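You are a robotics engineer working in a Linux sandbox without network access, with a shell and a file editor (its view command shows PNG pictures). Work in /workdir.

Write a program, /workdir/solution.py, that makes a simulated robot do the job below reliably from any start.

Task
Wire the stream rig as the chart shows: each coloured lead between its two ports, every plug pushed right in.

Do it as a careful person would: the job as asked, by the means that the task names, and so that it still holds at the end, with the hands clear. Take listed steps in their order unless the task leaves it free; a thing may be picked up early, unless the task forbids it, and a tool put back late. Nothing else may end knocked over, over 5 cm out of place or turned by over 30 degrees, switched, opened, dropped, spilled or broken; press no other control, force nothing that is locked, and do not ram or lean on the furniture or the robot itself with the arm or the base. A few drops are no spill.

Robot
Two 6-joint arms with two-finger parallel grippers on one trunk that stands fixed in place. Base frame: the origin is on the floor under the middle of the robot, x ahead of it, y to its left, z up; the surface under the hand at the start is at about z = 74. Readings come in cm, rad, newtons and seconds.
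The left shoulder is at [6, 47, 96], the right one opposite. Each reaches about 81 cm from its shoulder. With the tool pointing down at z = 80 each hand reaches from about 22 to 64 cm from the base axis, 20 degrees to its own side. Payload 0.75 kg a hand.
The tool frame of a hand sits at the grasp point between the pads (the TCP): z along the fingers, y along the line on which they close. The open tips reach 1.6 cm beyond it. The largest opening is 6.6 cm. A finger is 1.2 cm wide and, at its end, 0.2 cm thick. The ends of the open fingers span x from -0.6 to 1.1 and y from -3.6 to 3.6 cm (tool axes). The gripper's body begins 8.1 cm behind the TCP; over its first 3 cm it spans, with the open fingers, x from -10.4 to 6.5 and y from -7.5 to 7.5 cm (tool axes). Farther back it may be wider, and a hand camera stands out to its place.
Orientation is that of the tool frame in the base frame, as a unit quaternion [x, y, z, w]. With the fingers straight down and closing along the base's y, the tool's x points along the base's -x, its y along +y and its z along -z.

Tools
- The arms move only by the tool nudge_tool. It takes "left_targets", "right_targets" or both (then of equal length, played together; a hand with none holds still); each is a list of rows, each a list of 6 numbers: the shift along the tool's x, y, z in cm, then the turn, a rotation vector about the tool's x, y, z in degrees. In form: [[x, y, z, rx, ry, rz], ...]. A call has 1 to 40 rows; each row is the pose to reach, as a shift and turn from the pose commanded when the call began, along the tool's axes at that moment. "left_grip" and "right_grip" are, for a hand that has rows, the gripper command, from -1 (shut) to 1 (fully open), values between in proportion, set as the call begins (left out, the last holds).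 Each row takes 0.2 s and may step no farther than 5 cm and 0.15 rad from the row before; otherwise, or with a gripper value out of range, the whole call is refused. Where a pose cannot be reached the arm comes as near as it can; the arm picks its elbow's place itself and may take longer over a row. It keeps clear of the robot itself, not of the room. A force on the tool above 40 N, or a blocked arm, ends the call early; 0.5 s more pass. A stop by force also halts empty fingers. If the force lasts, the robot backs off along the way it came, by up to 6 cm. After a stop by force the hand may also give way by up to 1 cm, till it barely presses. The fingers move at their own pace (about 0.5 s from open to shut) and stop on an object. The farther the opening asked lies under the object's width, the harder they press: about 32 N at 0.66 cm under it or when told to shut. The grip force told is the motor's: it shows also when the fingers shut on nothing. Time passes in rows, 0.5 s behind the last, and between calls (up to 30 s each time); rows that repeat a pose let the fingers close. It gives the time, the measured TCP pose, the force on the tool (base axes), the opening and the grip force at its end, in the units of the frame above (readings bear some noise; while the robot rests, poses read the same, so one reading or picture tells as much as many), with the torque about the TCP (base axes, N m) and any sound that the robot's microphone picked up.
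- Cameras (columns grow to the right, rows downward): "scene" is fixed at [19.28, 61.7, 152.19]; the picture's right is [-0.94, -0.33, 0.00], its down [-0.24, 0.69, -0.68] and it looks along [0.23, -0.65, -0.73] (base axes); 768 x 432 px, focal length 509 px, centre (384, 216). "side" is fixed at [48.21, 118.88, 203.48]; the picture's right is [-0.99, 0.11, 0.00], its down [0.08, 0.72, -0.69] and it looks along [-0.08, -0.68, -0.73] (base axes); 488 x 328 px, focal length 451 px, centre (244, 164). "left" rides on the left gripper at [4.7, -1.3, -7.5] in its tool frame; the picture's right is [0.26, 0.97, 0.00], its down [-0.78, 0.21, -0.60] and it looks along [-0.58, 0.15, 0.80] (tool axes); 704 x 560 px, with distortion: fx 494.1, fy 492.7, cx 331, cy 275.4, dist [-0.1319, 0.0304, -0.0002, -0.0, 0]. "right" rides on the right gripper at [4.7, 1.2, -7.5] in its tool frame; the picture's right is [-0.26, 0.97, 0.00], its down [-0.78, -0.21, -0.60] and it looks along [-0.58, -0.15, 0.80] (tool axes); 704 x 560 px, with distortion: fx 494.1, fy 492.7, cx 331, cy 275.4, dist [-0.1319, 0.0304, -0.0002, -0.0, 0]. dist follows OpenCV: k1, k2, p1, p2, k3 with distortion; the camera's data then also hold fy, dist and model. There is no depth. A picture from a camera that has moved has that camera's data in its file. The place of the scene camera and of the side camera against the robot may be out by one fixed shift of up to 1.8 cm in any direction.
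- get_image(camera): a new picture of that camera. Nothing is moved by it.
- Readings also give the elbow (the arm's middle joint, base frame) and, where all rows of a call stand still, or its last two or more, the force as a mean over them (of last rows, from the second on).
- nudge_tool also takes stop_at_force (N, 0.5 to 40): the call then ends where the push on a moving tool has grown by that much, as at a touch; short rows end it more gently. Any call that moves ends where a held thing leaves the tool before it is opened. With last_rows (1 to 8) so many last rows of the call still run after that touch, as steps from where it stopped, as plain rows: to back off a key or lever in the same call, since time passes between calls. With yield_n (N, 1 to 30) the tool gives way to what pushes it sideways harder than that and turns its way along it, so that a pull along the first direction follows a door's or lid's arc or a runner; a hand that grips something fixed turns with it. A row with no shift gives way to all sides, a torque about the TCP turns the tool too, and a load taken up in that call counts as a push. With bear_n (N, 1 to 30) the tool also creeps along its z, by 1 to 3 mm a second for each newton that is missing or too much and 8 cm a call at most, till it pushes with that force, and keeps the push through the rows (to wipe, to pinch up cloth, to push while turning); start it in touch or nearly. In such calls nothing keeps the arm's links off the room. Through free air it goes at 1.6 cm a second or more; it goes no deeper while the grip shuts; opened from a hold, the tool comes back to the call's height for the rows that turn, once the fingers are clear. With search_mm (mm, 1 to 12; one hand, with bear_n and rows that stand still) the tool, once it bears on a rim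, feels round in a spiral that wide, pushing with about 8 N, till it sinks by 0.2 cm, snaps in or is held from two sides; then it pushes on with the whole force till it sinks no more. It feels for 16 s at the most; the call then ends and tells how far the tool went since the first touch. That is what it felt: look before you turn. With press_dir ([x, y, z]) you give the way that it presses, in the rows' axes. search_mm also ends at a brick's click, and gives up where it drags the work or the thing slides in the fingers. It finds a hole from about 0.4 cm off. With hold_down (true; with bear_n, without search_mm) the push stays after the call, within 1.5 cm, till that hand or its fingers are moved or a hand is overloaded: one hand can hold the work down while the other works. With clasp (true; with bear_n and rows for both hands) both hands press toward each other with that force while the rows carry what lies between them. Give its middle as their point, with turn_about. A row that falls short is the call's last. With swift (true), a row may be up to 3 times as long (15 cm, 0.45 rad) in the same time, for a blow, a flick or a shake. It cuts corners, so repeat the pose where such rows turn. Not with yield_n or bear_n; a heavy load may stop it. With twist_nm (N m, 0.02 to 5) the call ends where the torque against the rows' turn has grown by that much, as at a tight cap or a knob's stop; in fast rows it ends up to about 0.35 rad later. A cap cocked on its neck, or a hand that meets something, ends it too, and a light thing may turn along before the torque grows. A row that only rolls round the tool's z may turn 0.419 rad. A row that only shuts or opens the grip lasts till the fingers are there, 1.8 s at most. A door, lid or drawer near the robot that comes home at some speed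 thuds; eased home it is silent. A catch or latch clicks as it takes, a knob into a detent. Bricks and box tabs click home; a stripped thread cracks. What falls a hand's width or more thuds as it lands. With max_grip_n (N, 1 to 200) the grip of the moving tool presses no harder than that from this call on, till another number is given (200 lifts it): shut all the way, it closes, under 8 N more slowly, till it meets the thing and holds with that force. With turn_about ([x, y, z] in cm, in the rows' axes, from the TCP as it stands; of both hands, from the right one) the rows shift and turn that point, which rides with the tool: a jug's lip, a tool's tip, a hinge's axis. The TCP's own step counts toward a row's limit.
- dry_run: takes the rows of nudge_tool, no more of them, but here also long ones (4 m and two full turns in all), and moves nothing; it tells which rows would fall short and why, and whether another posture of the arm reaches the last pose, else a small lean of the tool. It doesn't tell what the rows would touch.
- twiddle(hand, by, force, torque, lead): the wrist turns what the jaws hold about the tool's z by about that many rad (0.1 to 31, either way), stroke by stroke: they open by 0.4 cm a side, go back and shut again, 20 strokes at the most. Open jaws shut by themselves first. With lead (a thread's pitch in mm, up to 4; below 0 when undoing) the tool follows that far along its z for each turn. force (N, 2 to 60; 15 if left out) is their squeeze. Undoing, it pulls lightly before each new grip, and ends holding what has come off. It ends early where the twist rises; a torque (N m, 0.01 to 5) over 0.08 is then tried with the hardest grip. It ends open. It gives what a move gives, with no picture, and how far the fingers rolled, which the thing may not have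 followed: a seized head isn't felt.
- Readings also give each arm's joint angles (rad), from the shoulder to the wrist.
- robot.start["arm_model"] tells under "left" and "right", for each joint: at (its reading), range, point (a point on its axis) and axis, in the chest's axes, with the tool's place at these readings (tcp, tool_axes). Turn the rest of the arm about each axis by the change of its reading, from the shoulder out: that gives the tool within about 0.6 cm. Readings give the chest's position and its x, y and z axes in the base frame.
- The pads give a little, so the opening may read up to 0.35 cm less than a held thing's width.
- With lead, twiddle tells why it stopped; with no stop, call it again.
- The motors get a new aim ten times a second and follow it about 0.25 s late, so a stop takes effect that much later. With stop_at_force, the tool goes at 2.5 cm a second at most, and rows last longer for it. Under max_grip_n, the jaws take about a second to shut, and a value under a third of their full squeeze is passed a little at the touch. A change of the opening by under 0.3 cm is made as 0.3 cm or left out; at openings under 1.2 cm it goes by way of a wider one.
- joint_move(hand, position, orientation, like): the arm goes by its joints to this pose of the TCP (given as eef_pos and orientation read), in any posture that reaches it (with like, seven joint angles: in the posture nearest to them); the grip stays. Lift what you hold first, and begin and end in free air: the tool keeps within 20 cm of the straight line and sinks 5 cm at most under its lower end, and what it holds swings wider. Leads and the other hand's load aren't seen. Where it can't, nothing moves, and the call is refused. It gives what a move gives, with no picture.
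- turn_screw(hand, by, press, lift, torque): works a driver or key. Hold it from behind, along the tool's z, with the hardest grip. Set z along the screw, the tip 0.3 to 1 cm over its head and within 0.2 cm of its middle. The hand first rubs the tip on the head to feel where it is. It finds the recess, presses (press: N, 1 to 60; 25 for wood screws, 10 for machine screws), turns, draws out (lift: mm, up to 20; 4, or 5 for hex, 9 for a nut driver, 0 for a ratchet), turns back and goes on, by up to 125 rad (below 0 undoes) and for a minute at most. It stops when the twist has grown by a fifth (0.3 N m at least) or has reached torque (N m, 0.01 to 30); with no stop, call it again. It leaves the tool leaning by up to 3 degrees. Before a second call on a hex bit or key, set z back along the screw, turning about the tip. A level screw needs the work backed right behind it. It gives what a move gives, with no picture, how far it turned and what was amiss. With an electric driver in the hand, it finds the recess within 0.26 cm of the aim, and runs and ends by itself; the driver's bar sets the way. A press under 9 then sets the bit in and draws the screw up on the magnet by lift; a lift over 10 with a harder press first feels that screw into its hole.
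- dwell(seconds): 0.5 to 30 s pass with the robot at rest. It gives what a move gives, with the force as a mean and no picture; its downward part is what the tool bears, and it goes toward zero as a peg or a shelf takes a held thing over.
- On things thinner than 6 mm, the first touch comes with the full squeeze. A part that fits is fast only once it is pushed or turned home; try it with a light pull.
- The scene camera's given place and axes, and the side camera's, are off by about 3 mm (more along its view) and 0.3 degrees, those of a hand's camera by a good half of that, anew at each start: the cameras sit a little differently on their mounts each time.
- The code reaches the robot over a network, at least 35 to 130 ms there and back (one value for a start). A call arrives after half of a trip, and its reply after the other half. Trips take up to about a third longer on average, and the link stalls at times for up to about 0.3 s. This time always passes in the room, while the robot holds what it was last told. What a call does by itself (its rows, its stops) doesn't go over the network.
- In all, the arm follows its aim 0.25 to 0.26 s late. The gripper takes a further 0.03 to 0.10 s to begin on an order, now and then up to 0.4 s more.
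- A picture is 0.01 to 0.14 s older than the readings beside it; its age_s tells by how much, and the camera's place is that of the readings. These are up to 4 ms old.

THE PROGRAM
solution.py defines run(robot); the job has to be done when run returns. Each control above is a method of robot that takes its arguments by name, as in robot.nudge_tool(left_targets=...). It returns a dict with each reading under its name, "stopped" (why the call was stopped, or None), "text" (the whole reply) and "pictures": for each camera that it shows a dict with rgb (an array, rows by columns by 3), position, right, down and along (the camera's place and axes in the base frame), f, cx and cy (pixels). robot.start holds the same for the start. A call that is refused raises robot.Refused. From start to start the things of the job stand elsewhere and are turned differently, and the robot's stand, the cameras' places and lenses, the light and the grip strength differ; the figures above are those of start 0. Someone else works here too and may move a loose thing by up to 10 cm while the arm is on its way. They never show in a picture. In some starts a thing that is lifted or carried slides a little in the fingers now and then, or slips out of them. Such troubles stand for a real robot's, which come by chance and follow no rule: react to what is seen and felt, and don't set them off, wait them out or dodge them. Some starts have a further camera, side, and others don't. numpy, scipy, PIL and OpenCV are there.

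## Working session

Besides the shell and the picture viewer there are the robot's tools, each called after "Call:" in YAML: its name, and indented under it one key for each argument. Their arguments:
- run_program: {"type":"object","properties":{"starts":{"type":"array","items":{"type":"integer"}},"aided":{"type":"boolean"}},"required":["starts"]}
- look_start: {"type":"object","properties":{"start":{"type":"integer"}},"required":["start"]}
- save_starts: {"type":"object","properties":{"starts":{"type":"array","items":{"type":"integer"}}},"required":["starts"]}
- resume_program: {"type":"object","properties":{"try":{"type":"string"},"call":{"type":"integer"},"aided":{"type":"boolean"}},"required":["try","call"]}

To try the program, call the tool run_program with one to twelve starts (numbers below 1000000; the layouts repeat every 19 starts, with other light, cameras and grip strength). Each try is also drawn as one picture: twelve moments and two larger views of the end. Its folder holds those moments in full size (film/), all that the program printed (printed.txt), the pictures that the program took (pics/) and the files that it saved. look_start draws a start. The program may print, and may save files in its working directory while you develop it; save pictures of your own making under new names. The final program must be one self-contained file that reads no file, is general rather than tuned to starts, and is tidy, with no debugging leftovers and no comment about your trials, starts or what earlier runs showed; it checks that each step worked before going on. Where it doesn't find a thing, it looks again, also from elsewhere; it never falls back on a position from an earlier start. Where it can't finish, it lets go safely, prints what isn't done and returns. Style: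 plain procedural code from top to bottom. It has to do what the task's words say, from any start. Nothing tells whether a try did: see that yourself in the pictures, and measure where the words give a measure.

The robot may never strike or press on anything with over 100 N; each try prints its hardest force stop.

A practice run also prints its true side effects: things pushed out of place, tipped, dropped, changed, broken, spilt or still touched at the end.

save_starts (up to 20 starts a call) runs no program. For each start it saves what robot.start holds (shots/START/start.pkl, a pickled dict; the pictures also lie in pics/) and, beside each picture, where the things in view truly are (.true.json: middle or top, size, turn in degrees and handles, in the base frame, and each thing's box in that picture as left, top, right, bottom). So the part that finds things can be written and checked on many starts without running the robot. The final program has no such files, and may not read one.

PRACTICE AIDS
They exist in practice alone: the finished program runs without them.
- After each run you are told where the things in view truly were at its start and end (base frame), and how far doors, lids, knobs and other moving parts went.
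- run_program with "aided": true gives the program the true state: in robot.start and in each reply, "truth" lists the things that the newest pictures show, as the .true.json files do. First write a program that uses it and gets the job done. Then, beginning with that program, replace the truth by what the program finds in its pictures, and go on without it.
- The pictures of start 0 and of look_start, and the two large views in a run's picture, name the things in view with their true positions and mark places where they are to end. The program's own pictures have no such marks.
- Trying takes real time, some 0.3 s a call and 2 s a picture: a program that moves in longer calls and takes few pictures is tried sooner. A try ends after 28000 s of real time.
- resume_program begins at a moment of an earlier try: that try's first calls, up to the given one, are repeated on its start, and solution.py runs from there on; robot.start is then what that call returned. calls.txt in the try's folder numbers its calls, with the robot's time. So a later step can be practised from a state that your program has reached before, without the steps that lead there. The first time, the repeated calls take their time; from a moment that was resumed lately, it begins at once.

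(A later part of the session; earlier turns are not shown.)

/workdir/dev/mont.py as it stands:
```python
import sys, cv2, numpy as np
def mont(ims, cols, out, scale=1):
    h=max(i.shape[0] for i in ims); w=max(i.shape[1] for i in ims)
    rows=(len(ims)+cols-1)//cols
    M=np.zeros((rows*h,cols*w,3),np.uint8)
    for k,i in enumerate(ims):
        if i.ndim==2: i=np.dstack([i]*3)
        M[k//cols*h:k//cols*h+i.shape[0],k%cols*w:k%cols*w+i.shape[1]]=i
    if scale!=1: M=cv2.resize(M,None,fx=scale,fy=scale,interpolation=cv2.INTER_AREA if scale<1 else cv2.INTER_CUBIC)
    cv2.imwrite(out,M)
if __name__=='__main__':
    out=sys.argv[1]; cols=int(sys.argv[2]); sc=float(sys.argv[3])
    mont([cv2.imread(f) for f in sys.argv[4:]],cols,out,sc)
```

```bash
cd /workdir; cut -c1-260 runs/012_start17/trace.txt | sed -n 1,215p
```

```text
   pic 0 l find_bearings marks 96 True [-1.62 -2.18  0.04]
   pic 1 r find_bearings marks 89 True [-0.42  0.14  0.47]
      5.5 r park/travel/go [-23.89 -39.96  25.99] [ 0.  1. -0.] F [5. 2. 1.] w 6.6  
      6.7 l view_from/travel/go [-18.12  11.81  28.43] [-14.   0.  -1.] F [-4.  5. -2.] w 6.6  
   pic 2 l find_bearings/view_from/look marks 65 True [ 0.03 -0.13 -0.07]
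      9.2 l view_from/travel/go [-15.     5.23  14.53] [-14.  -0.  35.] F [ 1. -2.  2.] w 6.6  
   pic 3 l find_bearings/view_from/look marks 46 True [-0.01 -0.09  0.18]
      12.1 l view_from/travel/go [-17.83  29.84  28.61] [-15.  -0.  -0.] F [ 1. -0. -3.] w 6.6  
   pic 4 l find_bearings/view_from/look marks 65 True [-0.09 -0.02 -0.08]
      14.8 l view_from/travel/go [-15.04   8.28  35.86] [-14.   0.  52.] F [-1.  4. -2.] w 6.6  
   pic 5 l find_bearings/view_from/look marks 0 False [0. 0. 0.]
      17.3 l park/travel/go [-23.97  35.79  26.01] [-0. -1.  1.] F [ 5. -2.  0.] w 6.6  
      19.5 r view_from/travel/go [-17.76 -12.04  28.21] [14. -1. -0.] F [-4. -7. -3.] w 6.6  
   pic 6 r find_bearings/view_from/look marks 67 True [-0.11 -0.17 -0.06]
      22.1 r view_from/travel/go [-15.23  -4.78  14.27] [14. -0. 35.] F [0. 1. 2.] w 6.6  
   pic 7 r find_bearings/view_from/look marks 44 True [-0.21 -0.14 -0.13]
      24.9 r view_from/travel/go [-17.91 -30.24  28.56] [15.  0. -0.] F [ 1.  0. -2.] w 6.6  
   pic 8 r find_bearings/view_from/look marks 57 True [ 0.07 -0.05  0.02]
      27.6 r view_from/travel/go [-15.41  -8.29  35.99] [14. -0. 52.] F [-3. -6. -1.] w 6.6  
   pic 9 r find_bearings/view_from/look marks 0 False [0. 0. 0.]
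   loose bla(-10.4,14.6,7;1.00) bla(-9.7,9.4,7;1.00) blu(-4.9,38.7,28;0.99) blu(-2.4,34.1,29;0.87) pur(-4.7,5.3,2;1.00) pur(-4.5,0.1,2;1.00) red(-12.8,20.1,-13;1.00) red(-11.6,25.0,-12;1.00)
   loose bla(-10.4,14.6,7;1.00) bla(-9.7,9.4,7;1.00) blu(-4.9,38.7,29;1.00) blu(-2.4,34.1,28;0.99) pur(-4.7,5.3,2;1.00) pur(-4.5,0.1,2;1.00) red(-12.8,20.0,-15;1.00) red(-11.5,25.0,-12;1.00)
   loose bla(-10.4,14.5,11;0.83) bla(-9.7,9.4,7;1.00) blu(-4.9,38.7,29;1.00) blu(-2.4,34.1,28;0.99) gre(-17.4,-31.2,28;1.00) ora(-6.6,-21.2,23;1.00) ora(-4.5,-26.0,23;1.00) pur(-4.7,5.3,2;1.00) pur(-4.5,0.1,2;1.00) red(-12.8,20.0,-15;1.00) red(-11.5,25.0,-12;1
   loose bla(-10.4,14.5,11;0.83) bla(-9.7,9.4,7;1.00) blu(-4.9,38.7,29;1.00) blu(-2.4,34.1,28;0.99) gre(-14.8,-35.6,29;1.00) gre(-17.3,-31.1,28;1.00) ora(-4.5,-25.9,23;1.00) ora(-6.6,-21.1,23;1.00) pur(-4.7,5.3,2;1.00) pur(-4.5,0.1,2;1.00) red(-12.8,20.0,-15;1
== 28s connect orange [ -4.54 -25.92   0.74] [23.  0. -0.] port 13 -34.3
      33.0 r find_again/travel/go [ -6.13 -26.14   8.73] [23.  0. 10.] F [-6. -4. -0.] w 6.6  
   pic 10 r connect/find_again/look marks 34 True [-0.03 -0.06  0.05]
   loose bla(-10.4,14.5,11;0.83) bla(-9.7,9.4,7;1.00) blu(-4.9,38.7,29;1.00) blu(-2.4,34.1,28;0.99) gre(-14.8,-35.6,29;1.00) gre(-17.3,-31.1,28;1.00) ora(-4.5,-25.9,23;1.00) ora(-6.6,-21.2,24;0.99) pur(-4.7,5.3,2;1.00) pur(-4.5,0.1,2;1.00) red(-12.8,20.0,-15;1
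      34.8 r pick_up/settle/go [ -4.59 -25.74   4.22] [23.  0. 10.] F [-6. -3.  2.] w 2.9  
      35.6 r pick_up/settle/go [ -4.61 -26.14   3.93] [23.  0. 10.] F [ 7.  4. -4.] w 2.9  
      36.9 r pick_up/settle/go [ -4.65 -26.31   2.35] [24. -0. 10.] F [-1.  0.  3.] w 2.9  
      37.7 r pick_up/settle/go [ -4.71 -25.99   1.81] [23. -0. 10.] F [-6. -3.  2.] w 2.9  
      38.7 r connect/pick_up/grip [ -4.71 -25.94   1.79] [23. -0. 10.] F [-5. -3.  2.] w 1.33  
      40.3 r connect/pick_up/go [ -4.84 -25.82   7.37] [23.  0. 10.] F [ 0. -0. -5.] w 1.33  
      41.9 r connect/push_in/go [ -6.74 -34.28   7.77] [ 0.  0. 10.] F [ 8.  2. -4.] w 1.33  
      43.1 r push_in/settle/go [ -5.96 -34.24   5.22] [ 0.  0. 10.] F [-6. -2.  2.] w 1.33  
   pic 11 r push_in/see_held/look marks 3 True [-0.02 -0.01 -0.  ]
   held at [ -4.23 -34.32   4.22] ypr [0.1 0.3 0.2] match 1.00 seen 0.48 shift [ 0.01 -0.12  0.02] [-0.   0.6 -0. ]
      44.3 r push_in/settle/go [ -5.77 -34.17   4.94] [ 0.  0. 10.] F [-5. -2.  3.] w 1.33  
      45.1 r push_in/settle/go [ -5.64 -34.28   4.99] [-0. -0. 11.] F [ 7.  3. -4.] w 1.33  
      45.9 r push_in/settle/go [ -5.65 -34.31   5.01] [-0. -0. 11.] F [ 7.  2. -4.] w 1.33  
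      47.1 r connect/push_in/go [ -5.07 -33.92   5.15] [-0.  0. 10.] F [-6. -2.  1.] w 1.33  
      64.7 r connect/push_in [ -4.29 -33.8    4.75] [ 2. -1.  8.] F [-11.   3.   0.] w 1.35  the right tool went since the first touch: [0.41, 0.02, -0.18]
   pic 12 r push_in/see_held/look marks 6 True [0.04 0.01 0.01]
   held at [ -2.89 -33.81   4.07] ypr [ 0.9 -3.  -0.7] match 0.93 seen 0.48 shift [-0.36  0.06  0.39] [-0.8 -5.9  0.2]
      66.0 r connect/push_in/go [ -4.29 -34.72   5.26] [ 1. -1.  9.] F [ 4.  4. -6.] w 1.35  
   pic 13 r push_in/see_held/look marks 3 True [-0.01  0.01 -0.02]
   held at [ -2.89 -34.79   4.7 ] ypr [ 0.3 -7.8 -0.4] match 0.98 seen 0.51 shift [ 0.01 -0.04  0.04] [-0.3 -3.1  0.1]
!! AMISS the orange plug sits too deep in the fingers
      67.8 r recover/put_down/go [ -9.55 -35.34   5.67] [0. 0. 3.] F [ 6.  2. -5.] w 1.35  
      69.2 r put_down/settle/go [-10.2  -34.65   2.04] [ 1. -0.  2.] F [0. 0. 7.] w 1.36  
      70.0 r put_down/settle/go [-10.19 -34.61   1.86] [1. 0. 2.] F [-0. -0. 13.] w 1.35  
      71.8 r put_down/let_go/grip [-10.16 -34.61   1.87] [1. 0. 2.] F [-1.  0.  0.] w 2.55  
      73.0 r put_down/let_go/go [-11.01 -34.84   4.36] [1. 0. 1.] F [ 5.  2. -4.] w 2.55  
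      74.0 r view_from/travel/go [-11.13 -34.7    9.45] [1. 0. 1.] F [ 0.  0. -4.] w 2.55  
      75.8 r view_from/travel/go [-24.03 -26.07  26.88] [14. -0.  1.] F [ 1.  1. -3.] w 6.55  
   pic 14 r survey/view_from/look marks 69 True [ 0.   -0.03  0.03]
   loose bla(-10.4,14.5,11;0.83) bla(-9.7,9.4,7;1.00) blu(-4.9,38.7,29;1.00) blu(-2.4,34.1,28;0.99) gre(-15.5,-35.9,34;1.00) gre(-17.0,-31.4,27;0.81) ora(-9.3,-34.7,-4;1.00) ora(-8.8,-23.8,19;1.00) pur(-4.7,5.3,2;1.00) pur(-4.5,0.1,2;1.00) red(-12.8,20.0,-15;1
== 76s connect black [-9.74  9.4   0.59] [ 7. -0. -1.] port 2 24.800000000000004
      78.3 r park/travel/go [-23.77 -39.94  25.99] [-0.  0.  0.] F [4. 2. 2.] w 6.55  
      80.7 l find_again/travel/go [-12.3    9.28   7.91] [ 7.  1. 15.] F [-4.  6.  1.] w 6.6  
   pic 15 l connect/find_again/look marks 43 True [-0.09  0.04 -0.01]
   loose bla(-9.7,9.4,7;1.00) bla(-10.4,14.6,7;0.86) blu(-4.9,38.7,29;1.00) blu(-2.4,34.1,28;0.99) gre(-15.5,-35.9,34;1.00) gre(-17.0,-31.4,27;0.81) ora(-9.3,-34.7,-4;1.00) ora(-8.8,-23.8,19;1.00) pur(-4.7,5.3,2;1.00) pur(-4.5,0.1,2;1.00) red(-12.8,20.1,-14;0.
      82.6 l pick_up/settle/go [-10.     9.5    4.07] [ 7.  0. 15.] F [-5.  5.  3.] w 3.49  
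      83.8 l pick_up/settle/go [-9.83  9.29  1.98] [ 7. -0. 16.] F [ 1. -1.  3.] w 3.49  
      84.8 l pick_up/settle/go [-10.02   9.43   1.84] [ 7.  0. 16.] F [ 6. -6. -3.] w 3.51  
      85.8 l connect/pick_up/grip [-10.13   9.36   1.85] [ 7.  0. 16.] F [ 5. -5. -0.] w 1.98  
      87.4 l connect/pick_up/go [-10.34   9.41   7.19] [ 7.  1. 15.] F [ 1.  0. -5.] w 1.98  
      89.8 l connect/push_in/go [-4.73 24.68  7.67] [ 0. -1. 15.] F [ 6. -4. -4.] w 1.98  
      91.1 l push_in/settle/go [-4.18 24.59  5.42] [-0. -0. 15.] F [-5.  2.  2.] w 1.98  
   pic 16 l push_in/see_held/look marks 9 True [ 0.03  0.04 -0.07]
   held at [-2.27 24.6   4.13] ypr [-0.5 -0.3 -0.5] match 0.98 seen 0.60 shift [-0.06  0.03  0.03] [-0.1  0.1 -0.2]
      92.3 l push_in/settle/go [-3.9  24.71  5.32] [ 0.  0. 15.] F [-7.  3.  2.] w 1.98  
      93.3 l connect/push_in/go [-2.95 24.82  5.4 ] [ 0.  0. 15.] F [-7.  4.  1.] w 1.98  
      101.2 l connect/push_in [-1.64 24.67  5.26] [ 0.  1. 12.] F [-0.  0.  5.] w 1.98 stopped in row 3 (left hand): it sank and bears again, or is held from two sides; the commanded pose is now th the left tool went since the first touch: [0.74, -0.01, -0.02]
   pic 17 l push_in/see_held/look marks 9 True [-0.01  0.01 -0.06]
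   held at [ 0.1  24.77  3.97] ypr [0.4 1.4 1.1] match 0.73 seen 0.62 shift [-0.03  0.01  0.06] [ 0.2 -1.4 -0. ]
      102.5 l connect/let_go/grip [-1.63 24.65  5.27] [ 0.  1. 12.] F [0. 1. 0.] w 3.18  
      103.7 l connect/let_go/go [-2.11 24.81  7.93] [ 1.  1. 12.] F [ 8. -3. -3.] w 3.18  
      104.5 l connect/travel/go [-2.27 24.89  9.38] [ 1.  1. 12.] F [ 1.  0. -4.] w 3.18  
      105.3 l connect/travel/go [-4.43 24.78 11.94] [-0. -0. 15.] F [ 7. -3. -2.] w 6.58  
   pic 18 l connect/look marks 29 True [-0.02 -0.02  0.01]
   gap black 2 -0.0332068476989595 at [ 0.03 24.76  4.05] ypr [-0.1  0.1 -0.2] match 0.98 seen 1.00
   loose bla(-10.4,14.6,7;0.86) blu(-2.4,34.1,28;1.00) blu(-4.9,38.7,29;1.00) gre(-15.5,-35.9,34;1.00) gre(-17.0,-31.4,27;0.81) ora(-9.3,-34.7,-4;1.00) ora(-8.8,-23.8,19;1.00) pur(-4.7,5.3,2;1.00) pur(-4.5,0.1,2;1.00) red(-12.8,20.1,-14;0.99) red(-10.8,25.6,-1
== 105s connect red [-10.79  25.65   0.54] [-100.   -1.   -0.] port 3 20.400000000000006
      109.5 l find_again/travel/go [-10.41  28.54   9.43] [-100.    1.   16.] F [-6.  1.  1.] w 6.58  
   pic 19 l connect/find_again/look marks 11 True [-0.12  0.    0.  ]
   loose blu(-2.4,34.1,28;1.00) blu(-4.9,38.7,29;1.00) pur(-4.8,5.1,1;1.00) pur(-4.5,-0.1,1;1.00) red(-11.6,25.0,-13;0.76) yel(-8.7,-8.9,66;0.84)
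      113.8 l pick_up/settle/go [-11.98  25.57   3.23] [-13.   0.  13.] F [-5.  3.  2.] w 3.08  
      114.6 l pick_up/settle/go [-11.6   24.95   4.55] [-13.   0.  14.] F [ 0.  0. -5.] w 3.08  
      115.4 l pick_up/settle/go [-11.73  24.94   4.41] [-13.  -0.  14.] F [ 1. -0.  3.] w 3.08  
      116.5 l pick_up/settle/go [-11.73  24.91   2.83] [-14.  -0.  14.] F [-7.  4. 22.] w 3.03  
      117.6 l pick_up/settle/go [-11.54  24.79   2.89] [-14.   0.  15.] F [-3.  2.  4.] w 3.08 stopped in row 1 (left hand): the force on the tool passed its limit at 40 N (the readings are from after the  
!! AMISS stopped in row 1 (left hand): the force on the tool passed its limit at 40 N (the readings are from after the stop); the commanded pose is now the measured one
      118.8 l view_from/travel/go [-11.68  24.77   9.17] [-14.   0.  15.] F [-0.  0. -5.] w 3.08  
      120.8 l view_from/travel/go [-13.17   7.27  26.85] [-15.   0.  -0.] F [-7.  7. -3.] w 6.58  
   pic 20 l survey/view_from/look marks 71 True [0.02 0.04 0.  ]
   loose bla(-5.3,15.2,-43;1.00) blu(-2.4,34.1,28;0.99) blu(-4.9,38.7,29;1.00) pur(-4.5,0.1,2;1.00) pur(-4.8,5.3,2;1.00) red(-11.5,25.1,-13;0.73) yel(-8.4,-8.5,32;1.00)
      124.3 l park/travel/go [-23.87  35.92  26.47] [-0. -1.  1.] F [ 4. -2.  0.] w 6.58  
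      126.4 r view_from/travel/go [-12.68 -15.19  26.22] [14. -1. -1.] F [-6. -7. -3.] w 6.55  
   pic 21 r survey/view_from/look marks 54 True [-0.04 -0.01  0.01]
   loose bla(-5.3,15.2,-43;1.00) blu(-2.4,34.1,28;0.99) blu(-4.9,38.7,29;1.00) ora(-9.3,-34.8,-1;1.00) ora(-8.8,-23.8,19;1.00) pur(-4.5,0.1,2;1.00) pur(-4.8,5.3,2;1.00) red(-11.5,25.1,-13;0.73) yel(-8.4,-8.5,31;1.00) yel(-5.7,-12.9,31;1.00)
      129.4 r park/travel/go [-24.13 -39.6   26.03] [-0.  1.  1.] F [5. 2. 2.] w 6.55  
      130.8 l view_from/travel/go [-13.19  25.96  26.27] [-14.   1.  -1.] F [-5.  3. -2.] w 6.58  
   pic 22 l survey/view_from/look marks 59 True [-0.02  0.01 -0.03]
   loose bla(-5.3,15.2,-43;1.00) blu(-4.9,38.7,30;1.00) blu(-2.4,34.1,29;1.00) ora(-9.3,-34.8,-1;1.00) ora(-8.8,-23.8,19;1.00) pur(-4.5,0.1,2;1.00) pur(-4.8,5.3,2;1.00) red(-11.5,25.1,-12;0.93) yel(-8.4,-8.5,31;1.00) yel(-5.7,-12.9,31;1.00)
      133.3 l park/travel/go [-23.68  36.1   26.56] [-0. -1.  1.] F [ 4. -2.  2.] w 6.58  
      134.7 r view_from/travel/go [-12.97 -34.27  26.63] [14. -0. -1.] F [-5. -2. -2.] w 6.55  
   pic 23 r survey/view_from/look marks 33 True [ 0.03 -0.   -0.04]
   loose bla(-5.3,15.2,-43;1.00) blu(-4.9,38.7,30;1.00) blu(-2.4,34.1,29;1.00) ora(-9.3,-34.6,-6;1.00) ora(-8.8,-23.8,19;1.00) pur(-4.5,0.1,2;1.00) pur(-4.8,5.3,2;1.00) red(-11.5,25.1,-12;0.93) yel(-8.4,-8.5,31;1.00) yel(-5.7,-12.9,31;1.00)
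== 135s connect black [-5.26 15.24  0.59] [-43.   0.   0.] port 1 30.8
      136.9 r park/travel/go [-23.96 -39.86  26.49] [1. 0. 1.] F [5. 2. 2.] w 6.55  
      139.1 l find_again/travel/go [-7.53 17.47  7.67] [-43.  -0.  13.] F [-6.  3.  1.] w 6.58  
   pic 24 l connect/find_again/look marks 46 True [0.01 0.03 0.01]
   loose bla(-5.2,15.1,-42;0.73) blu(-4.9,38.7,30;1.00) blu(-2.4,34.1,29;1.00) ora(-9.3,-34.6,-6;1.00) ora(-8.8,-23.8,19;1.00) pur(-4.5,0.1,2;1.00) pur(-4.8,5.3,2;1.00) red(-11.5,25.1,-12;0.93) yel(-8.4,-8.5,31;1.00) yel(-5.7,-12.9,31;1.00)
      140.8 l pick_up/settle/go [-5.56 15.19  4.3 ] [-42.   0.  15.] F [-6.  4.  2.] w 3.48  
      141.8 l pick_up/settle/go [-5.29 15.07  2.08] [-42.  -0.  14.] F [-5.  4.  2.] w 3.48  
      142.6 l pick_up/settle/go [-5.36 15.35  1.85] [-42.  -0.  14.] F [ 8. -5. -4.] w 3.48  
      143.4 l pick_up/settle/go [-5.3 15.4  2.1] [-42.   0.  14.] F [ 6. -4. -5.] w 3.48  
      144.4 l connect/pick_up/grip [-5.33 15.44  2.11] [-42.  -0.  14.] F [ 8. -4.  0.] w 2.21  
      146.2 l connect/pick_up/grip [-5.32 15.44  2.11] [-42.  -0.  14.] F [ 2. -1.  0.] w 3.51  
!! AMISS the black plug was not gripped properly
      147.4 l view_from/travel/go [-5.33 15.17  9.35] [-42.   0.  14.] F [-0.  0. -3.] w 3.51  
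      149.3 l view_from/travel/go [-17.94  10.97  27.12] [-15.   0.   1.] F [ 0.  0. -3.] w 6.6  
   pic 25 l survey/view_from/look marks 64 True [ 0.04 -0.    0.03]
   loose blu(-2.4,34.1,28;1.00) blu(-4.9,38.7,28;0.99) ora(-9.3,-34.6,-6;1.00) ora(-8.8,-23.8,19;1.00) pur(-4.7,5.3,2;1.00) pur(-4.5,0.1,2;1.00) red(-11.5,25.1,-13;0.74) yel(-8.4,-8.5,31;1.00) yel(-5.7,-12.9,31;1.00)
      152.0 l view_from/travel/go [-18.21  30.16  27.29] [-14.  -1.   0.] F [ 6. -3.  1.] w 6.6  
   pic 26 l survey/view_from/look marks 61 True [-0.01 -0.01 -0.  ]
   loose blu(-4.9,38.7,28;1.00) blu(-2.4,34.1,28;0.99) ora(-9.3,-34.6,-6;1.00) ora(-8.8,-23.8,19;1.00) pur(-4.7,5.3,2;1.00) pur(-4.5,0.1,2;1.00) red(-11.5,25.1,-12;0.89) yel(-8.4,-8.5,31;1.00) yel(-5.7,-12.9,31;1.00)
      154.3 l park/travel/go [-23.91  36.04  25.78] [-1. -0. -0.] F [ 4. -2.  2.] w 6.6  
      156.5 r view_from/travel/go [-17.45 -11.11  26.2 ] [14. -1. -1.] F [-5. -7. -2.] w 6.55  
   pic 27 r survey/view_from/look marks 67 True [-0.04 -0.03  0.  ]
   loose blu(-4.9,38.7,28;1.00) blu(-2.4,34.1,28;0.99) gre(-17.0,-31.5,27;0.92) ora(-9.3,-34.8,0;1.00) ora(-8.8,-23.8,19;1.00) pur(-4.5,0.3,2;0.92) pur(-4.7,5.3,2;1.00) red(-11.5,25.1,-12;0.89) yel(-8.4,-8.5,30;1.00) yel(-5.7,-12.9,31;1.00)
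      159.2 r view_from/travel/go [-17.79 -30.01  27.28] [14.  0.  0.] F [6. 4. 1.] w 6.55  
   pic 28 r survey/view_from/look marks 57 True [ 0.   -0.03  0.01]
   loose blu(-4.9,38.7,28;1.00) blu(-2.4,34.1,28;0.99) gre(-15.5,-35.9,34;1.00) gre(-17.0,-31.4,28;0.82) ora(-9.3,-34.7,-5;1.00) ora(-8.8,-23.8,19;1.00) pur(-4.5,0.3,2;0.92) pur(-4.7,5.3,2;1.00) red(-11.5,25.1,-12;0.89) yel(-8.4,-8.5,30;1.00) yel(-5.7,-12.9,31
== 159s connect blue [-2.37 34.09  0.69] [28.  0. -2.] port 4 14.400000000000006
      161.3 r park/travel/go [-23.98 -39.88  25.84] [0. 0. 0.] F [5. 2. 1.] w 6.55  
      163.3 l find_again/travel/go [-7.28 31.81  9.36] [28.  1. 29.] F [-4.  2.  2.] w 6.6  
      164.1 l find_again/travel/go [-6.64 31.73  7.48] [27.  0. 30.] F [-2.  0.  2.] w 6.6  
   pic 29 l connect/find_again/look marks 18 True [-0.   -0.04 -0.01]
   loose blu(-2.3,34.2,29;1.00) blu(-4.9,38.7,29;1.00) gre(-15.5,-35.9,34;1.00) gre(-17.0,-31.4,28;0.82) ora(-9.3,-34.7,-5;1.00) ora(-8.8,-23.8,19;1.00) pur(-4.5,0.3,2;0.92) pur(-4.7,5.3,2;1.00) red(-11.5,25.1,-12;0.89) yel(-8.4,-8.5,30;1.00) yel(-5.7,-12.9,31
      165.9 l pick_up/settle/go [-2.75 33.99  4.08] [29. -0. 31.] F [-4.  2.  3.] w 2.9  
      166.9 l pick_up/settle/go [-2.75 33.72  1.99] [29. -0. 30.] F [-5.  2.  3.] w 2.9  
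      167.7 l pick_up/settle/go [-2.6  33.92  2.07] [28. -0. 31.] F [ 1. -1.  2.] w 2.9  
      168.5 l pick_up/settle/go [-2.92 34.04  1.91] [29. -0. 30.] F [ 5. -2. -4.] w 2.9  
      169.5 l connect/pick_up/grip [-3.03 33.95  1.93] [29. -0. 30.] F [ 3. -1. -0.] w 1.38  
      170.9 l connect/pick_up/go [-3.14 34.12  7.54] [29.  0. 30.] F [ 4. -1. -5.] w 1.38  
      173.6 l connect/push_in/go [-4.98 14.71  7.76] [-0.  1. 30.] F [-3.  2.  2.] w 1.38  
      174.6 l push_in/settle/go [-4.41 14.3   5.13] [ 0. -0. 29.] F [-5.  3.  2.] w 1.38  
   pic 30 l push_in/see_held/look marks 2 False [0. 0. 0.]
   held at [-2.5  14.29  3.89] ypr [0.1 0.2 0. ] match 1.00 seen 0.49 shift [-0.11 -0.01  0.03] [ 0.1  0.1 -0.1]
      175.9 l push_in/settle/go [-4.11 14.28  5.19] [-0.  0. 30.] F [-5.  4.  2.] w 1.38  
      176.7 l push_in/settle/go [-4.17 14.49  5.01] [-0.  0. 30.] F [ 6. -6. -4.] w 1.38  
      177.5 l push_in/settle/go [-4.12 14.48  5.18] [-0. -0. 30.] F [-1.  1. -5.] w 1.38  
      178.7 l connect/push_in/go [-3.34 14.32  5.75] [-0. -0. 30.] F [-6.  5.  1.] w 1.38  
      196.1 l connect/push_in [-2.98 14.17  5.89] [-2.  1. 26.] F [-18.   2.  -4.] w 1.38  the left tool went since the first touch: [0.13, 0.19, 0.46]
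   pic 31 l push_in/see_held/look marks 3 True [0.02 0.02 0.01]
   held at [-1.11 14.19  4.43] ypr [-2.   6.8  1.1] match 1.00 seen 0.47 shift [ 0.    0.01 -0.14] [-0.2  3.1 -0. ]
      197.4 l connect/push_in/go [-3.03 14.31  6.62] [-1.  0. 28.] F [-1. -7. -8.] w 1.38  
   pic 32 l push_in/see_held/look marks 4 True [0.   0.03 0.01]
   held at [-1.13 14.34  5.23] ypr [-1.5  5.2  0. ] match 0.89 seen 0.47 shift [ 0.02 -0.   -0.01] [-0.1  0.1 -0. ]
      198.6 l push_in/settle/go [-3.15 14.52  6.39] [ 0. -0. 34.] F [ 1. -7. -4.] w 1.38  
      199.4 l push_in/settle/go [-3.18 15.2   5.81] [ 1.  0. 34.] F [-0. -1.  2.] w 1.38  
      200.2 l push_in/settle/go [-3.74 14.89  5.27] [ 1. -0. 33.] F [-3.  2.  2.] w 1.38  
      201.2 l connect/push_in/go [-3.65 14.46  5.02] [ 1.  0. 33.] F [-5.  5.  2.] w 1.38  
      219.1 l connect/push_in [-3.09 13.6   4.71] [-1.  0. 32.] F [-12.  -1.   5.] w 1.38  the left tool went since the first touch: [0.01, -0.13, -0.03]
   pic 33 l push_in/see_held/look marks 3 True [ 0.02  0.01 -0.01]
   held at [-1.15 13.6   3.45] ypr [-1.6  1.7  0.2] match 1.00 seen 0.47 shift [-0.05 -0.    0.01] [ 0.2  0.5 -0.1]
      220.4 l connect/push_in/go [-3.14 14.59  4.72] [-1.  1. 32.] F [ 5. -8. -6.] w 1.38  
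   pic 34 l push_in/see_held/look marks 0 False [0. 0. 0.]
   held at [-1.21 14.59  3.51] ypr [-1.4  1.5  0.5] match 1.00 seen 0.47 shift [-0.02 -0.    0.01] [ 0.1  0.1 -0. ]
      221.5 l push_in/settle/go [-3.16 15.42  5.55] [ 1. -0. 34.] F [ 6. -6. -6.] w 1.38  
      222.5 l push_in/settle/go [-4.21 14.35  5.31] [ 0.  0. 34.] F [-2.  2.  2.] w 1.38  
      223.3 l push_in/settle/go [-4.1  14.33  5.26] [ 0.  0. 34.] F [-5.  4.  3.] w 1.38  
      224.3 l connect/push_in/go [-3.25 14.48  5.25] [ 0. -0. 34.] F [-4.  4.  3.] w 1.38  
      227.8 l connect/push_in [-1.74 14.36  5.19] [-0.  1. 32.] F [-3.  2.  3.] w 1.38 stopped in row 3 (left hand): it sank and bears again, or is held from two sides; the commanded pose is now th the left tool went since the first touch: [0.98, -0.03, -0.03]
   pic 35 l push_in/see_held/look marks 4 True [-0.02 -0.02  0.02]
   held at [ 0.13 14.37  4.01] ypr [-0.2 -0.5  0.5] match 0.93 seen 0.48 shift [-0.01  0.    0.07] [ 0.2 -2.6 -0.1]
      229.0 l connect/let_go/grip [-1.73 14.37  5.21] [-0.  1. 32.] F [ 0.  1. -0.] w 2.58  
      230.2 l connect/let_go/go [-2.22 14.46  7.57] [-1.  1. 31.] F [ 5. -4. -5.] w 2.58  
      231.0 l connect/travel/go [-2.24 14.41  9.51] [-0.  1. 31.] F [ 0.  0. -4.] w 2.58  
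      232.0 l connect/travel/go [-6.2  14.5  11.16] [ 0. -0. 30.] F [ 6. -5. -3.] w 6.58  
   pic 36 l connect/look marks 33 True [0.01 0.02 0.02]
   gap blue 4 -0.02873245099075671 at [ 0.03 14.4   4.03] ypr [ 0.3 -0.   0.5] match 0.98 seen 1.00
   loose blu(-4.9,38.7,29;1.00) gre(-15.5,-35.9,34;1.00) gre(-17.0,-31.4,28;0.82) ora(-9.3,-34.7,-5;1.00) ora(-8.8,-23.8,19;1.00) pur(-4.5,0.3,2;0.92) pur(-4.7,5.3,2;1.00) red(-11.5,25.1,-12;0.89) yel(-8.4,-8.5,30;1.00) yel(-5.7,-12.9,31;1.00)
      234.5 l view_from/travel/go [-24.34  15.12  27.  ] [-14.  -0.   0.] F [ 0. -0. -3.] w 6.58  
   pic 37 l survey/view_from/look marks 78 True [0.03 0.   0.02]
   loose bla(-4.9,15.4,-45;0.76) blu(-4.9,38.7,29;1.00) gre(-15.5,-35.9,34;1.00) gre(-17.0,-31.4,28;0.82) ora(-9.3,-34.7,-5;1.00) ora(-8.8,-23.8,19;1.00) pur(-4.7,5.3,2;1.00) pur(-4.5,0.1,3;1.00) red(-11.4,25.3,-11;0.76) yel(-8.4,-8.5,30;1.00) yel(-5.7,-12.9,3
      237.3 l view_from/travel/go [-23.65  34.03  27.2 ] [-15.  -0.   1.] F [ 6. -2.  2.] w 6.58  
   pic 38 l survey/view_from/look marks 61 True [ 0.   -0.    0.01]
   loose bla(-4.9,15.4,-45;0.76) blu(-6.7,32.2,44;1.00) gre(-15.5,-35.9,34;1.00) gre(-17.0,-31.4,28;0.82) ora(-9.3,-34.7,-5;1.00) ora(-8.8,-23.8,19;1.00) pur(-4.7,5.3,2;1.00) pur(-4.5,0.1,3;1.00) red(-11.4,25.2,-11;0.71) yel(-8.4,-8.5,30;1.00) yel(-5.7,-12.9,3
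      240.8 r view_from/travel/go [-23.75  -6.98  26.1 ] [14. -1. -1.] F [-4. -7. -2.] w 6.55  
   pic 39 r survey/view_from/look marks 79 True [ 0.01 -0.03  0.  ]
   loose bla(-4.9,15.4,-45;0.76) blu(-6.7,32.2,44;1.00) gre(-15.5,-35.9,34;1.00) gre(-17.0,-31.4,28;0.82) ora(-9.3,-34.7,-5;1.00) ora(-8.8,-23.8,19;1.00) pur(-4.5,0.2,3;1.00) pur(-4.8,5.4,3;0.90) red(-11.4,25.2,-11;0.71) yel(-8.4,-8.5,31;1.00) yel(-5.7,-12.9,3
      243.4 r view_from/travel/go [-24.09 -26.18  27.  ] [14.  1.  0.] F [4. 4. 0.] w 6.55  
   pic 40 r survey/view_from/look marks 69 True [ 0.   -0.01  0.03]
   loose bla(-4.9,15.4,-45;0.76) blu(-6.7,32.2,44;1.00) gre(-15.5,-35.9,34;1.00) gre(-17.0,-31.4,27;0.80) ora(-9.3,-34.7,-4;1.00) ora(-8.8,-23.8,19;1.00) pur(-4.5,0.2,3;1.00) pur(-4.8,5.4,3;0.90) red(-11.4,25.2,-11;0.71) yel(-5.7,-12.9,31;0.99) yel(-8.4,-8.5,3
== 243s connect blue [-6.68 32.18  0.7 ] [44.  0. -0.] port 0 35.2
      245.9 r park/travel/go [-24.08 -39.87  26.26] [0. 1. 0.] F [5. 1. 1.] w 6.55  
      248.3 l find_again/travel/go [-9.24 30.03  8.15] [44.  1. 14.] F [-6.  2.  2.] w 6.58  
   pic 41 l connect/find_again/look marks 11 True [ 0.01 -0.   -0.02]
   loose bla(-4.9,15.4,-45;0.76) blu(-6.7,32.3,43;1.00) gre(-15.5,-35.9,34;1.00) gre(-17.0,-31.4,27;0.80) ora(-9.3,-34.7,-4;1.00) ora(-8.8,-23.8,19;1.00) pur(-4.5,0.2,3;1.00) pur(-4.8,5.4,3;0.90) red(-11.4,25.2,-11;0.71) yel(-5.7,-12.9,31;0.99) yel(-8.4,-8.5,3
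      250.2 l pick_up/settle/go [-6.73 32.15  4.24] [43. -0. 15.] F [-5.  2.  2.] w 2.88  
      251.4 l pick_up/settle/go [-6.73 32.11  1.91] [43.  0. 15.] F [ 0. -0.  2.] w 2.88  
      252.4 l connect/pick_up/grip [-6.74 32.08  1.84] [43.  0. 15.] F [-3.  2.  3.] w 1.38  
      254.0 l connect/pick_up/go [-6.81 31.98  7.45] [43.  0. 15.] F [ 1. -0. -5.] w 1.38  
      256.0 l connect/push_in/go [-4.69 35.03  7.72] [ 0.  0. 15.] F [ 5. -1. -4.] w 1.38  
      257.2 l push_in/settle/go [-3.81 35.25  5.29] [ 0. -0. 15.] F [-6.  1.  2.] w 1.38  
   pic 42 l push_in/see_held/look marks 3 True [-0.03  0.02 -0.04]
   held at [-2.45 35.26  4.09] ypr [-0.1  0.7 -0.2] match 0.98 seen 0.52 shift [-0.06 -0.02  0.03] [-0.   0.5 -0.1]
      258.3 l push_in/settle/go [-3.44 35.28  5.24] [ 0. -0. 16.] F [-5.  1.  1.] w 1.38  
      259.1 l push_in/settle/go [-3.52 35.28  5.2 ] [ 1. -0. 16.] F [-4.  0.  0.] w 1.38  
      260.1 l connect/push_in/go [-2.83 34.99  5.27] [-0. -0. 15.] F [-6.  2.  2.] w 1.38  
      269.2 l connect/push_in [-1.83 35.15  5.32] [ 0.  1. 10.] F [-1. -0.  5.] w 1.38 stopped in row 3 (left hand): it sank and bears again, or is held from two sides; the commanded pose is now th the left tool went since the first touch: [0.8, 0.21, 0.31]
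```

View /workdir/runs/012_start17/film.png

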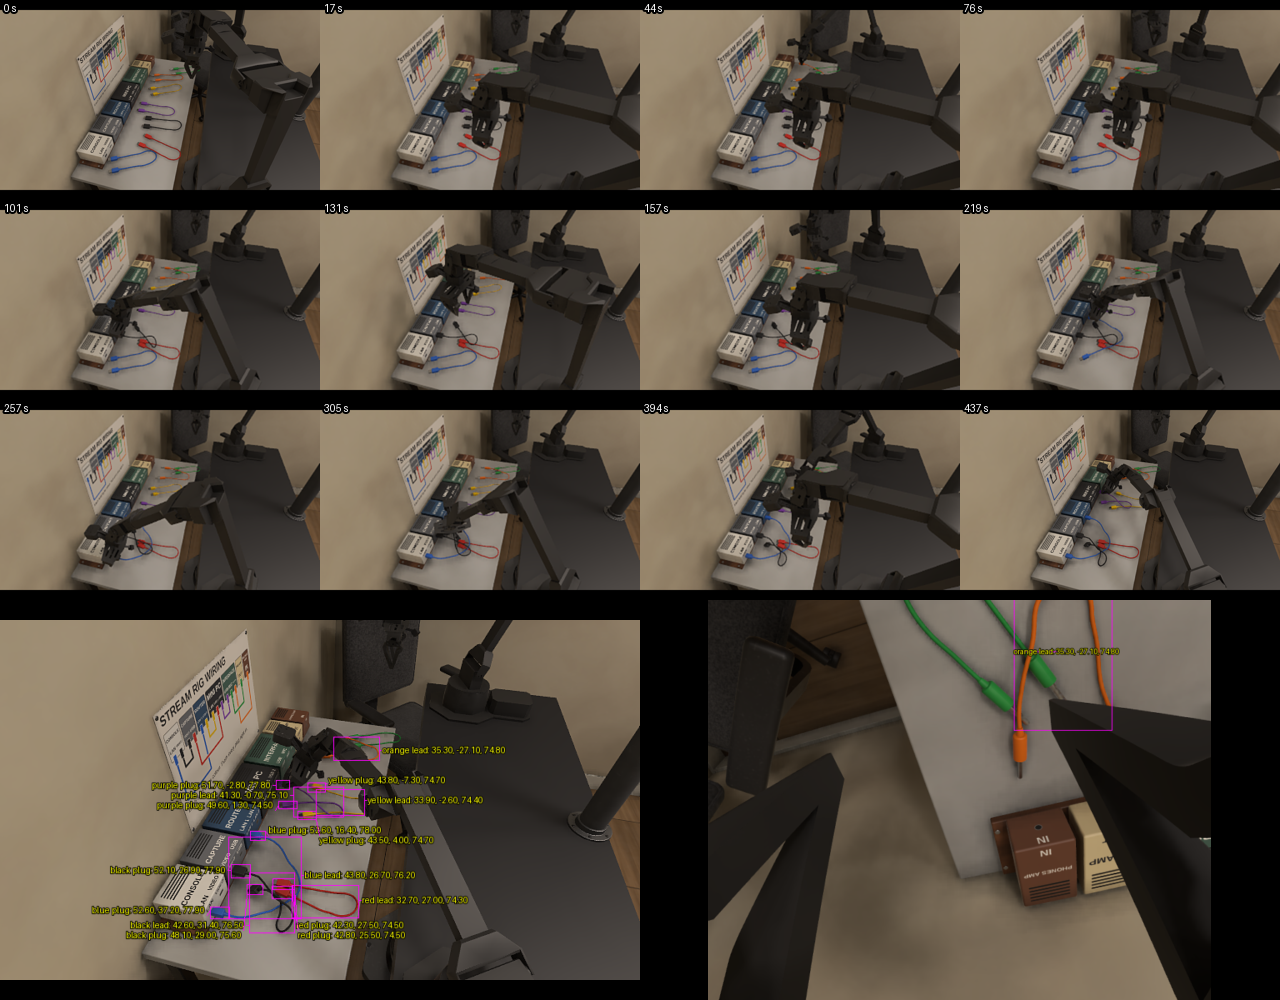

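```bash
cd /workdir; grep -v "^   loose" runs/012_start17/trace.txt | cut -c1-200 | sed -n '190,400p'; python3 dev/rl.py start17 4 0.5 - 10 11 12 14 15 18 19 20 22 24 25 36
```

```text
      269.2 l connect/push_in [-1.83 35.15  5.32] [ 0.  1. 10.] F [-1. -0.  5.] w 1.38 stopped in row 3 (left hand): it sank and bears again, or is held from two sides; the commanded pose is now th th
   pic 43 l push_in/see_held/look marks 2 False [0. 0. 0.]
   held at [-0.54 35.17  4.15] ypr [0.  5.6 0.5] match 0.98 seen 0.52 shift [-0.04 -0.    0.03] [-0.   0.2 -0.2]
      270.5 l connect/push_in/go [-3.49 35.26  5.1 ] [ 0.  1. 10.] F [ 7. -2. -4.] w 1.38  
   pic 44 l push_in/see_held/look marks 4 True [-0.01  0.01 -0.04]
   held at [-2.25 35.29  3.88] ypr [-0.   6.3  0.6] match 0.98 seen 0.52 shift [ 0.01  0.   -0.02] [-0.1  0.4 -0.1]
      271.7 l push_in/settle/go [-3.54 35.18  5.15] [ 0.  0. 16.] F [ 7. -1. -4.] w 1.38  
      272.9 l connect/push_in/go [-2.88 35.09  5.08] [ 0.  0. 17.] F [-7.  1.  1.] w 1.38  
      276.2 l connect/push_in [-1.26 35.16  5.08] [ 0.  1. 13.] F [-3.  0.  6.] w 1.38 stopped in row 3 (left hand): it sank and bears again, or is held from two sides; the commanded pose is now th th
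   pic 45 l push_in/see_held/look marks 4 True [ 0.01  0.04 -0.03]
   held at [ 0.06 35.17  4.01] ypr [-0.1  1.1  0.5] match 1.00 seen 0.53 shift [-0.04 -0.01  0.08] [ 0.  -1.6  0. ]
      278.0 l connect/let_go/grip [-1.26 35.16  5.09] [ 0.  1. 13.] F [-1.  0.  1.] w 2.58  
      279.2 l connect/let_go/go [-1.65 35.17  7.75] [ 0.  1. 13.] F [ 7. -2. -3.] w 2.58  
      280.0 l connect/travel/go [-1.81 35.26  9.43] [ 0.  1. 13.] F [ 0. -0. -4.] w 2.58  
      280.8 l connect/travel/go [-3.98 35.29 12.05] [-0. -0. 15.] F [ 7. -2. -2.] w 6.58  
   pic 46 l connect/look marks 19 True [-0.01  0.    0.01]
   gap blue 0 -0.011052212797383448 at [ 0.01 35.17  4.04] ypr [ 0.3 -0.2  0.4] match 1.00 seen 1.00
      283.2 l view_from/travel/go [-13.37  25.84  26.65] [-15.   0.   0.] F [ 1. -1. -4.] w 6.58  
   pic 47 l survey/view_from/look marks 59 True [-0.01  0.01 -0.01]
      285.8 l view_from/travel/go [-13.01   6.95  27.18] [-14.   0.  -0.] F [-8.  8. -4.] w 6.58  
   pic 48 l survey/view_from/look marks 70 True [-0.01  0.03  0.03]
      288.9 l park/travel/go [-24.03  35.84  25.98] [ 0. -1.  1.] F [ 4. -2.  1.] w 6.58  
      290.9 r view_from/travel/go [-13.04 -15.33  26.18] [14. -1. -1.] F [-6. -5. -3.] w 6.55  
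   pic 49 r survey/view_from/look marks 53 True [-0.02 -0.01 -0.01]
      293.4 r view_from/travel/go [-12.68 -33.72  27.1 ] [14.  0.  0.] F [7. 3. 1.] w 6.55  
   pic 50 r survey/view_from/look marks 33 True [ 0.04 -0.01 -0.02]
== 293s connect black [-5.01 18.32  0.59] [-63.  -0.  -0.] port 1 30.8
      295.5 r park/travel/go [-24.23 -39.85  25.96] [0. 0. 1.] F [4. 2. 2.] w 6.55  
      298.3 l find_again/travel/go [-7.49 23.03  9.26] [-63.  -0.  29.] F [-6.  2.  2.] w 6.58  
      299.3 l find_again/travel/go [-7.14 22.67  7.56] [-63.   0.  30.] F [1. 1. 2.] w 6.58  
   pic 51 l connect/find_again/look marks 34 True [ 0.03 -0.01  0.  ]
      301.0 l pick_up/settle/go [-5.6  19.    3.98] [-63.  -0.  29.] F [-6.  2.  3.] w 3.48  
      301.8 l pick_up/settle/go [-5.02 18.79  4.16] [-62.  -0.  29.] F [-6.  3.  2.] w 3.48  
      303.0 l pick_up/settle/go [-4.94 18.61  2.25] [-63.   1.  30.] F [2. 0. 4.] w 3.48  
      303.8 l pick_up/settle/go [-5.3  18.68  1.91] [-63.  -0.  29.] F [ 1. -0.  4.] w 3.49  
      304.8 l connect/pick_up/grip [-5.23 18.8   1.9 ] [-63.  -0.  29.] F [-1.  2.  4.] w 1.99  
      306.4 l connect/pick_up/go [-5.52 18.7   7.31] [-63.  -1.  29.] F [ 3. -1. -5.] w 1.99  
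      309.0 l connect/push_in/go [-4.96 30.55  8.01] [-0. -1. 30.] F [ 7. -4. -4.] w 1.99  
      310.2 l push_in/settle/go [-4.45 30.9   5.08] [ 0.  1. 29.] F [-3.  0.  2.] w 1.99  
      311.1 l push_in/settle/go [-4.22 30.85  5.35] [ 0. -0. 30.] F [ 2. -2. -3.] w 1.99  
   pic 52 l push_in/see_held/look marks 10 True [-0.01 -0.01 -0.02]
   held at [-2.06 30.87  4.1 ] ypr [-0.6 -0.9  0.2] match 0.96 seen 0.61 shift [-0.06 -0.01  0.02] [-0.6 -0.6  0.1]
      312.3 l push_in/settle/go [-4.2  30.84  5.26] [ 0. -0. 29.] F [-4.  2.  2.] w 1.99  
      313.1 l push_in/settle/go [-3.89 30.98  5.3 ] [ 1. -0. 29.] F [-5.  2.  1.] w 1.99  
      313.9 l push_in/settle/go [-3.95 30.72  5.38] [ 1. -0. 29.] F [ 6. -3. -5.] w 1.99  
      315.1 l connect/push_in/go [-3.57 30.47  5.32] [ 1. -0. 29.] F [-5.  2.  2.] w 1.99  
      332.5 l connect/push_in [-2.27 30.66  5.51] [ 2.  1. 23.] F [-3.  2.  5.] w 1.98 stopped in row 3 (left hand): it sank and bears again, or is held from two sides; the commanded pose is now th th
   pic 53 l push_in/see_held/look marks 8 True [ 0.02 -0.01 -0.02]
   held at [-0.33 30.77  4.02] ypr [1.9 5.5 1.1] match 0.92 seen 0.60 shift [-0.02  0.01  0.02] [ 0.3 -0.8 -0.3]
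      333.8 l connect/push_in/go [-3.86 30.56  5.29] [ 2.  1. 23.] F [ 6. -3. -4.] w 1.98  
   pic 54 l push_in/see_held/look marks 10 True [ 0.04 -0.01 -0.03]
   held at [-1.94 30.68  3.78] ypr [1.8 6.1 1. ] match 1.00 seen 0.61 shift [-0.02 -0.    0.01] [ 0.1  0.4 -0.2]
      335.0 l push_in/settle/go [-3.9  30.9   5.33] [ 1.  0. 28.] F [ 6. -2. -4.] w 1.98  
      335.8 l push_in/settle/go [-4.08 30.83  5.44] [-0.  0. 29.] F [ 6. -3. -3.] w 1.98  
      336.6 l push_in/settle/go [-4.16 30.8   5.3 ] [ 0.  0. 28.] F [-5.  2.  3.] w 1.98  
      337.6 l connect/push_in/go [-3.25 30.46  5.3 ] [-0.  0. 29.] F [-6.  1.  3.] w 1.98  
      355.0 l connect/push_in [-2.36 30.58  5.64] [ 1.  2. 22.] F [-21.   2.   2.] w 1.98  the left tool went since the first touch: [0.46, 0.2, 0.64]
   pic 55 l push_in/see_held/look marks 8 True [-0.    0.02  0.01]
   held at [-0.49 30.76  4.07] ypr [1.8 8.3 1.3] match 0.90 seen 0.60 shift [-0.02  0.01 -0.09] [ 0.3  1.9 -0.3]
      356.4 l connect/push_in/go [-2.71 30.76  5.75] [ 0.  2. 24.] F [  9.  -5. -17.] w 1.99  
   pic 56 l push_in/see_held/look marks 9 True [ 0.04  0.01 -0.06]
   held at [-0.82 30.86  4.14] ypr [0.3 8.6 1.1] match 0.94 seen 0.62 shift [-0.01  0.   -0.07] [0.  1.9 0.1]
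      358.0 l push_in/settle/go [-2.82 30.78  7.16] [ 0. -1. 35.] F [ 6. -3. -4.] w 1.98  
      359.1 l push_in/settle/go [-4.07 30.66  5.6 ] [-0.  0. 33.] F [ 1. -0.  1.] w 1.98  
      360.1 l push_in/settle/go [-4.24 30.67  5.22] [ 0.  0. 32.] F [-4.  1.  3.] w 1.98  
      361.1 l connect/push_in/go [-3.37 30.61  5.41] [-0.  0. 32.] F [-5.  2.  2.] w 1.98  
      370.5 l connect/push_in [-0.93 30.41  5.69] [-0.  2. 26.] F [-0.  1.  1.] w 1.98 stopped in row 3 (left hand): the force on the tool passed its limit at 40 N (the readings are from after the  th
   pic 57 l push_in/see_held/look marks 4 True [-0.03 -0.01 -0.03]
!! AMISS the black plug can't be made out in the fingers
      372.6 l recover/put_down/go [-10.61  30.5    5.69] [ 0. -0. 33.] F [ 5. -2. -4.] w 1.99  
      374.0 l put_down/settle/go [-10.56  30.38   3.48] [ 0.  0. 35.] F [-13.   6.  32.] w 1.99  
      374.8 l put_down/settle/go [-10.57  30.35   2.63] [ 0.  1. 33.] F [-13.   7.  33.] w 2.04  
      375.6 l put_down/let_go/grip [-10.83  30.43   1.88] [-0.  1. 32.] F [-1.  2.  4.] w 3.19 stopped in row 1 (left hand): the force on the tool passed its limit at 40 N (the readings are from after
      376.8 l put_down/let_go/go [-11.37  30.54   4.92] [-0.  1. 32.] F [ 4. -3. -5.] w 3.19  
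      377.8 l view_from/travel/go [-11.41  30.46   9.36] [-1.  1. 32.] F [ 0.  0. -4.] w 3.19  
      379.6 l view_from/travel/go [-18.3   30.46  26.57] [-14.  -0.   0.] F [ 0. -0. -3.] w 6.6  
   pic 58 l survey/view_from/look marks 59 True [ 0.01  0.   -0.  ]
      382.2 l view_from/travel/go [-17.99  10.77  26.72] [-14.   1.  -0.] F [-5.  5. -3.] w 6.6  
   pic 59 l survey/view_from/look marks 63 True [0.   0.02 0.03]
== 382s connect yellow [-8.38 -8.46  0.71] [31.  0. -1.] port 5 10.000000000000007
      385.2 l park/travel/go [-23.76  35.53  26.46] [ 0. -1.  1.] F [ 4. -2.  1.] w 6.6  
      388.1 r find_again/travel/go [-12.27 -10.63   8.46] [31. -0. 24.] F [-3. -3.  2.] w 6.55  
      388.9 r find_again/travel/go [-12.06 -10.62   8.17] [31. -0. 25.] F [-0.  1.  3.] w 6.55  
   pic 60 r connect/find_again/look marks 42 True [ 0.01 -0.02  0.05]
      391.1 r pick_up/settle/go [-8.81 -8.95  4.09] [31.  0. 25.] F [-5. -6.  2.] w 2.95  
      391.9 r pick_up/settle/go [-8.48 -8.73  4.08] [31. -0. 26.] F [-4. -5.  2.] w 2.95  
      393.1 r pick_up/settle/go [-8.74 -8.67  2.11] [31.  0. 25.] F [-1. -0.  3.] w 2.95  
      394.1 r connect/pick_up/grip [-8.76 -8.68  2.02] [31.  0. 25.] F [-1. -1.  5.] w 1.38  
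      395.8 r connect/pick_up/go [-8.77 -8.7   7.32] [31.  0. 25.] F [ 1. -0. -5.] w 1.38  
      397.6 r connect/put_down/go [-11.85   2.08   7.57] [ 0.  0. 25.] F [ -5. -10.   0.] w 1.38  
      399.0 r put_down/settle/go [-11.83   2.06   2.4 ] [-0.  0. 25.] F [-3. -8.  2.] w 1.38  
      400.4 r put_down/let_go/grip [-11.83   2.04   2.36] [-0.  0. 25.] F [-1. -1.  0.] w 2.58  
      401.6 r put_down/let_go/go [-12.13   1.78   4.63] [-0. -0. 25.] F [ 7. 13. -4.] w 2.58  
== 402s connect purple [-4.74  5.29  0.55] [ 2.  0. -1.] port 8 -4.799999999999995
      402.6 r park/travel/go [-12.29   1.63   9.31] [-0. -0. 24.] F [ 0.  2. -4.] w 2.58  
      405.7 r park/travel/go [-23.97 -39.83  26.33] [0. 2. 1.] F [4. 2. 2.] w 6.58  
      408.3 l find_again/travel/go [-10.96   5.49   8.59] [ 2.  1. 39.] F [-3.  6.  2.] w 6.6  
      409.1 l find_again/travel/go [-10.59   5.     7.84] [ 2. -0. 40.] F [-2.  2.  3.] w 6.6  
   pic 61 l connect/find_again/look marks 32 True [ 0.01 -0.06  0.08]
      410.9 l pick_up/settle/go [-5.77  5.39  4.02] [ 3.  0. 39.] F [-5.  5.  3.] w 3.1  
      411.9 l pick_up/settle/go [-5.82  5.14  2.09] [ 2. -0. 39.] F [-3.  4.  4.] w 3.1  
      412.7 l pick_up/settle/go [-5.62  5.36  1.89] [ 3.  0. 39.] F [-4.  6.  3.] w 3.1  
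      413.7 l connect/pick_up/grip [-5.52  5.4   1.9 ] [ 2.  0. 39.] F [-2.  3.  3.] w 1.59  
      415.4 l connect/pick_up/go [-5.48  5.49  7.28] [ 3.  0. 40.] F [ 5. -7. -6.] w 1.59  
      417.1 l connect/push_in/go [-5.18 -4.57  7.81] [-0.  0. 40.] F [-6. 11.  2.] w 1.59  
      418.1 l push_in/settle/go [-4.49 -4.79  5.17] [-0.  0. 40.] F [-6. 11.  2.] w 1.59  
   pic 62 l push_in/see_held/look marks 3 True [ 0.03 -0.03  0.03]
   held at [-2.15 -4.79  3.95] ypr [0.2 0.1 0.3] match 0.98 seen 0.54 shift [-0.03 -0.01  0.07] [ 0.3 -0.  -0.1]
      419.4 l push_in/settle/go [-4.31 -4.99  5.47] [-0. -0. 40.] F [-4.  6. -1.] w 1.59  
      420.3 l push_in/settle/go [-4.24 -4.92  5.32] [-0. -0. 40.] F [  6. -10.  -4.] w 1.59  
      421.1 l push_in/settle/go [-4.25 -4.79  5.03] [-0.  0. 40.] F [  7. -11.  -3.] w 1.59  
      422.3 l connect/push_in/go [-3.46 -4.7   5.35] [-0. -0. 40.] F [-9. 11.  2.] w 1.59  
rig [53.98  2.02 74.  ] -0.000544492060213201 [ 1.98  2.02  0.   -0.    0.   -0.   -0.   -0.01 -0.02  0.03  0.11  0.16  0.18 -0.   -0.   -0.   -0.01 -0.    0.    0.02 -0.02 -0.   -0.04 -0.04 -0.4   0.
```

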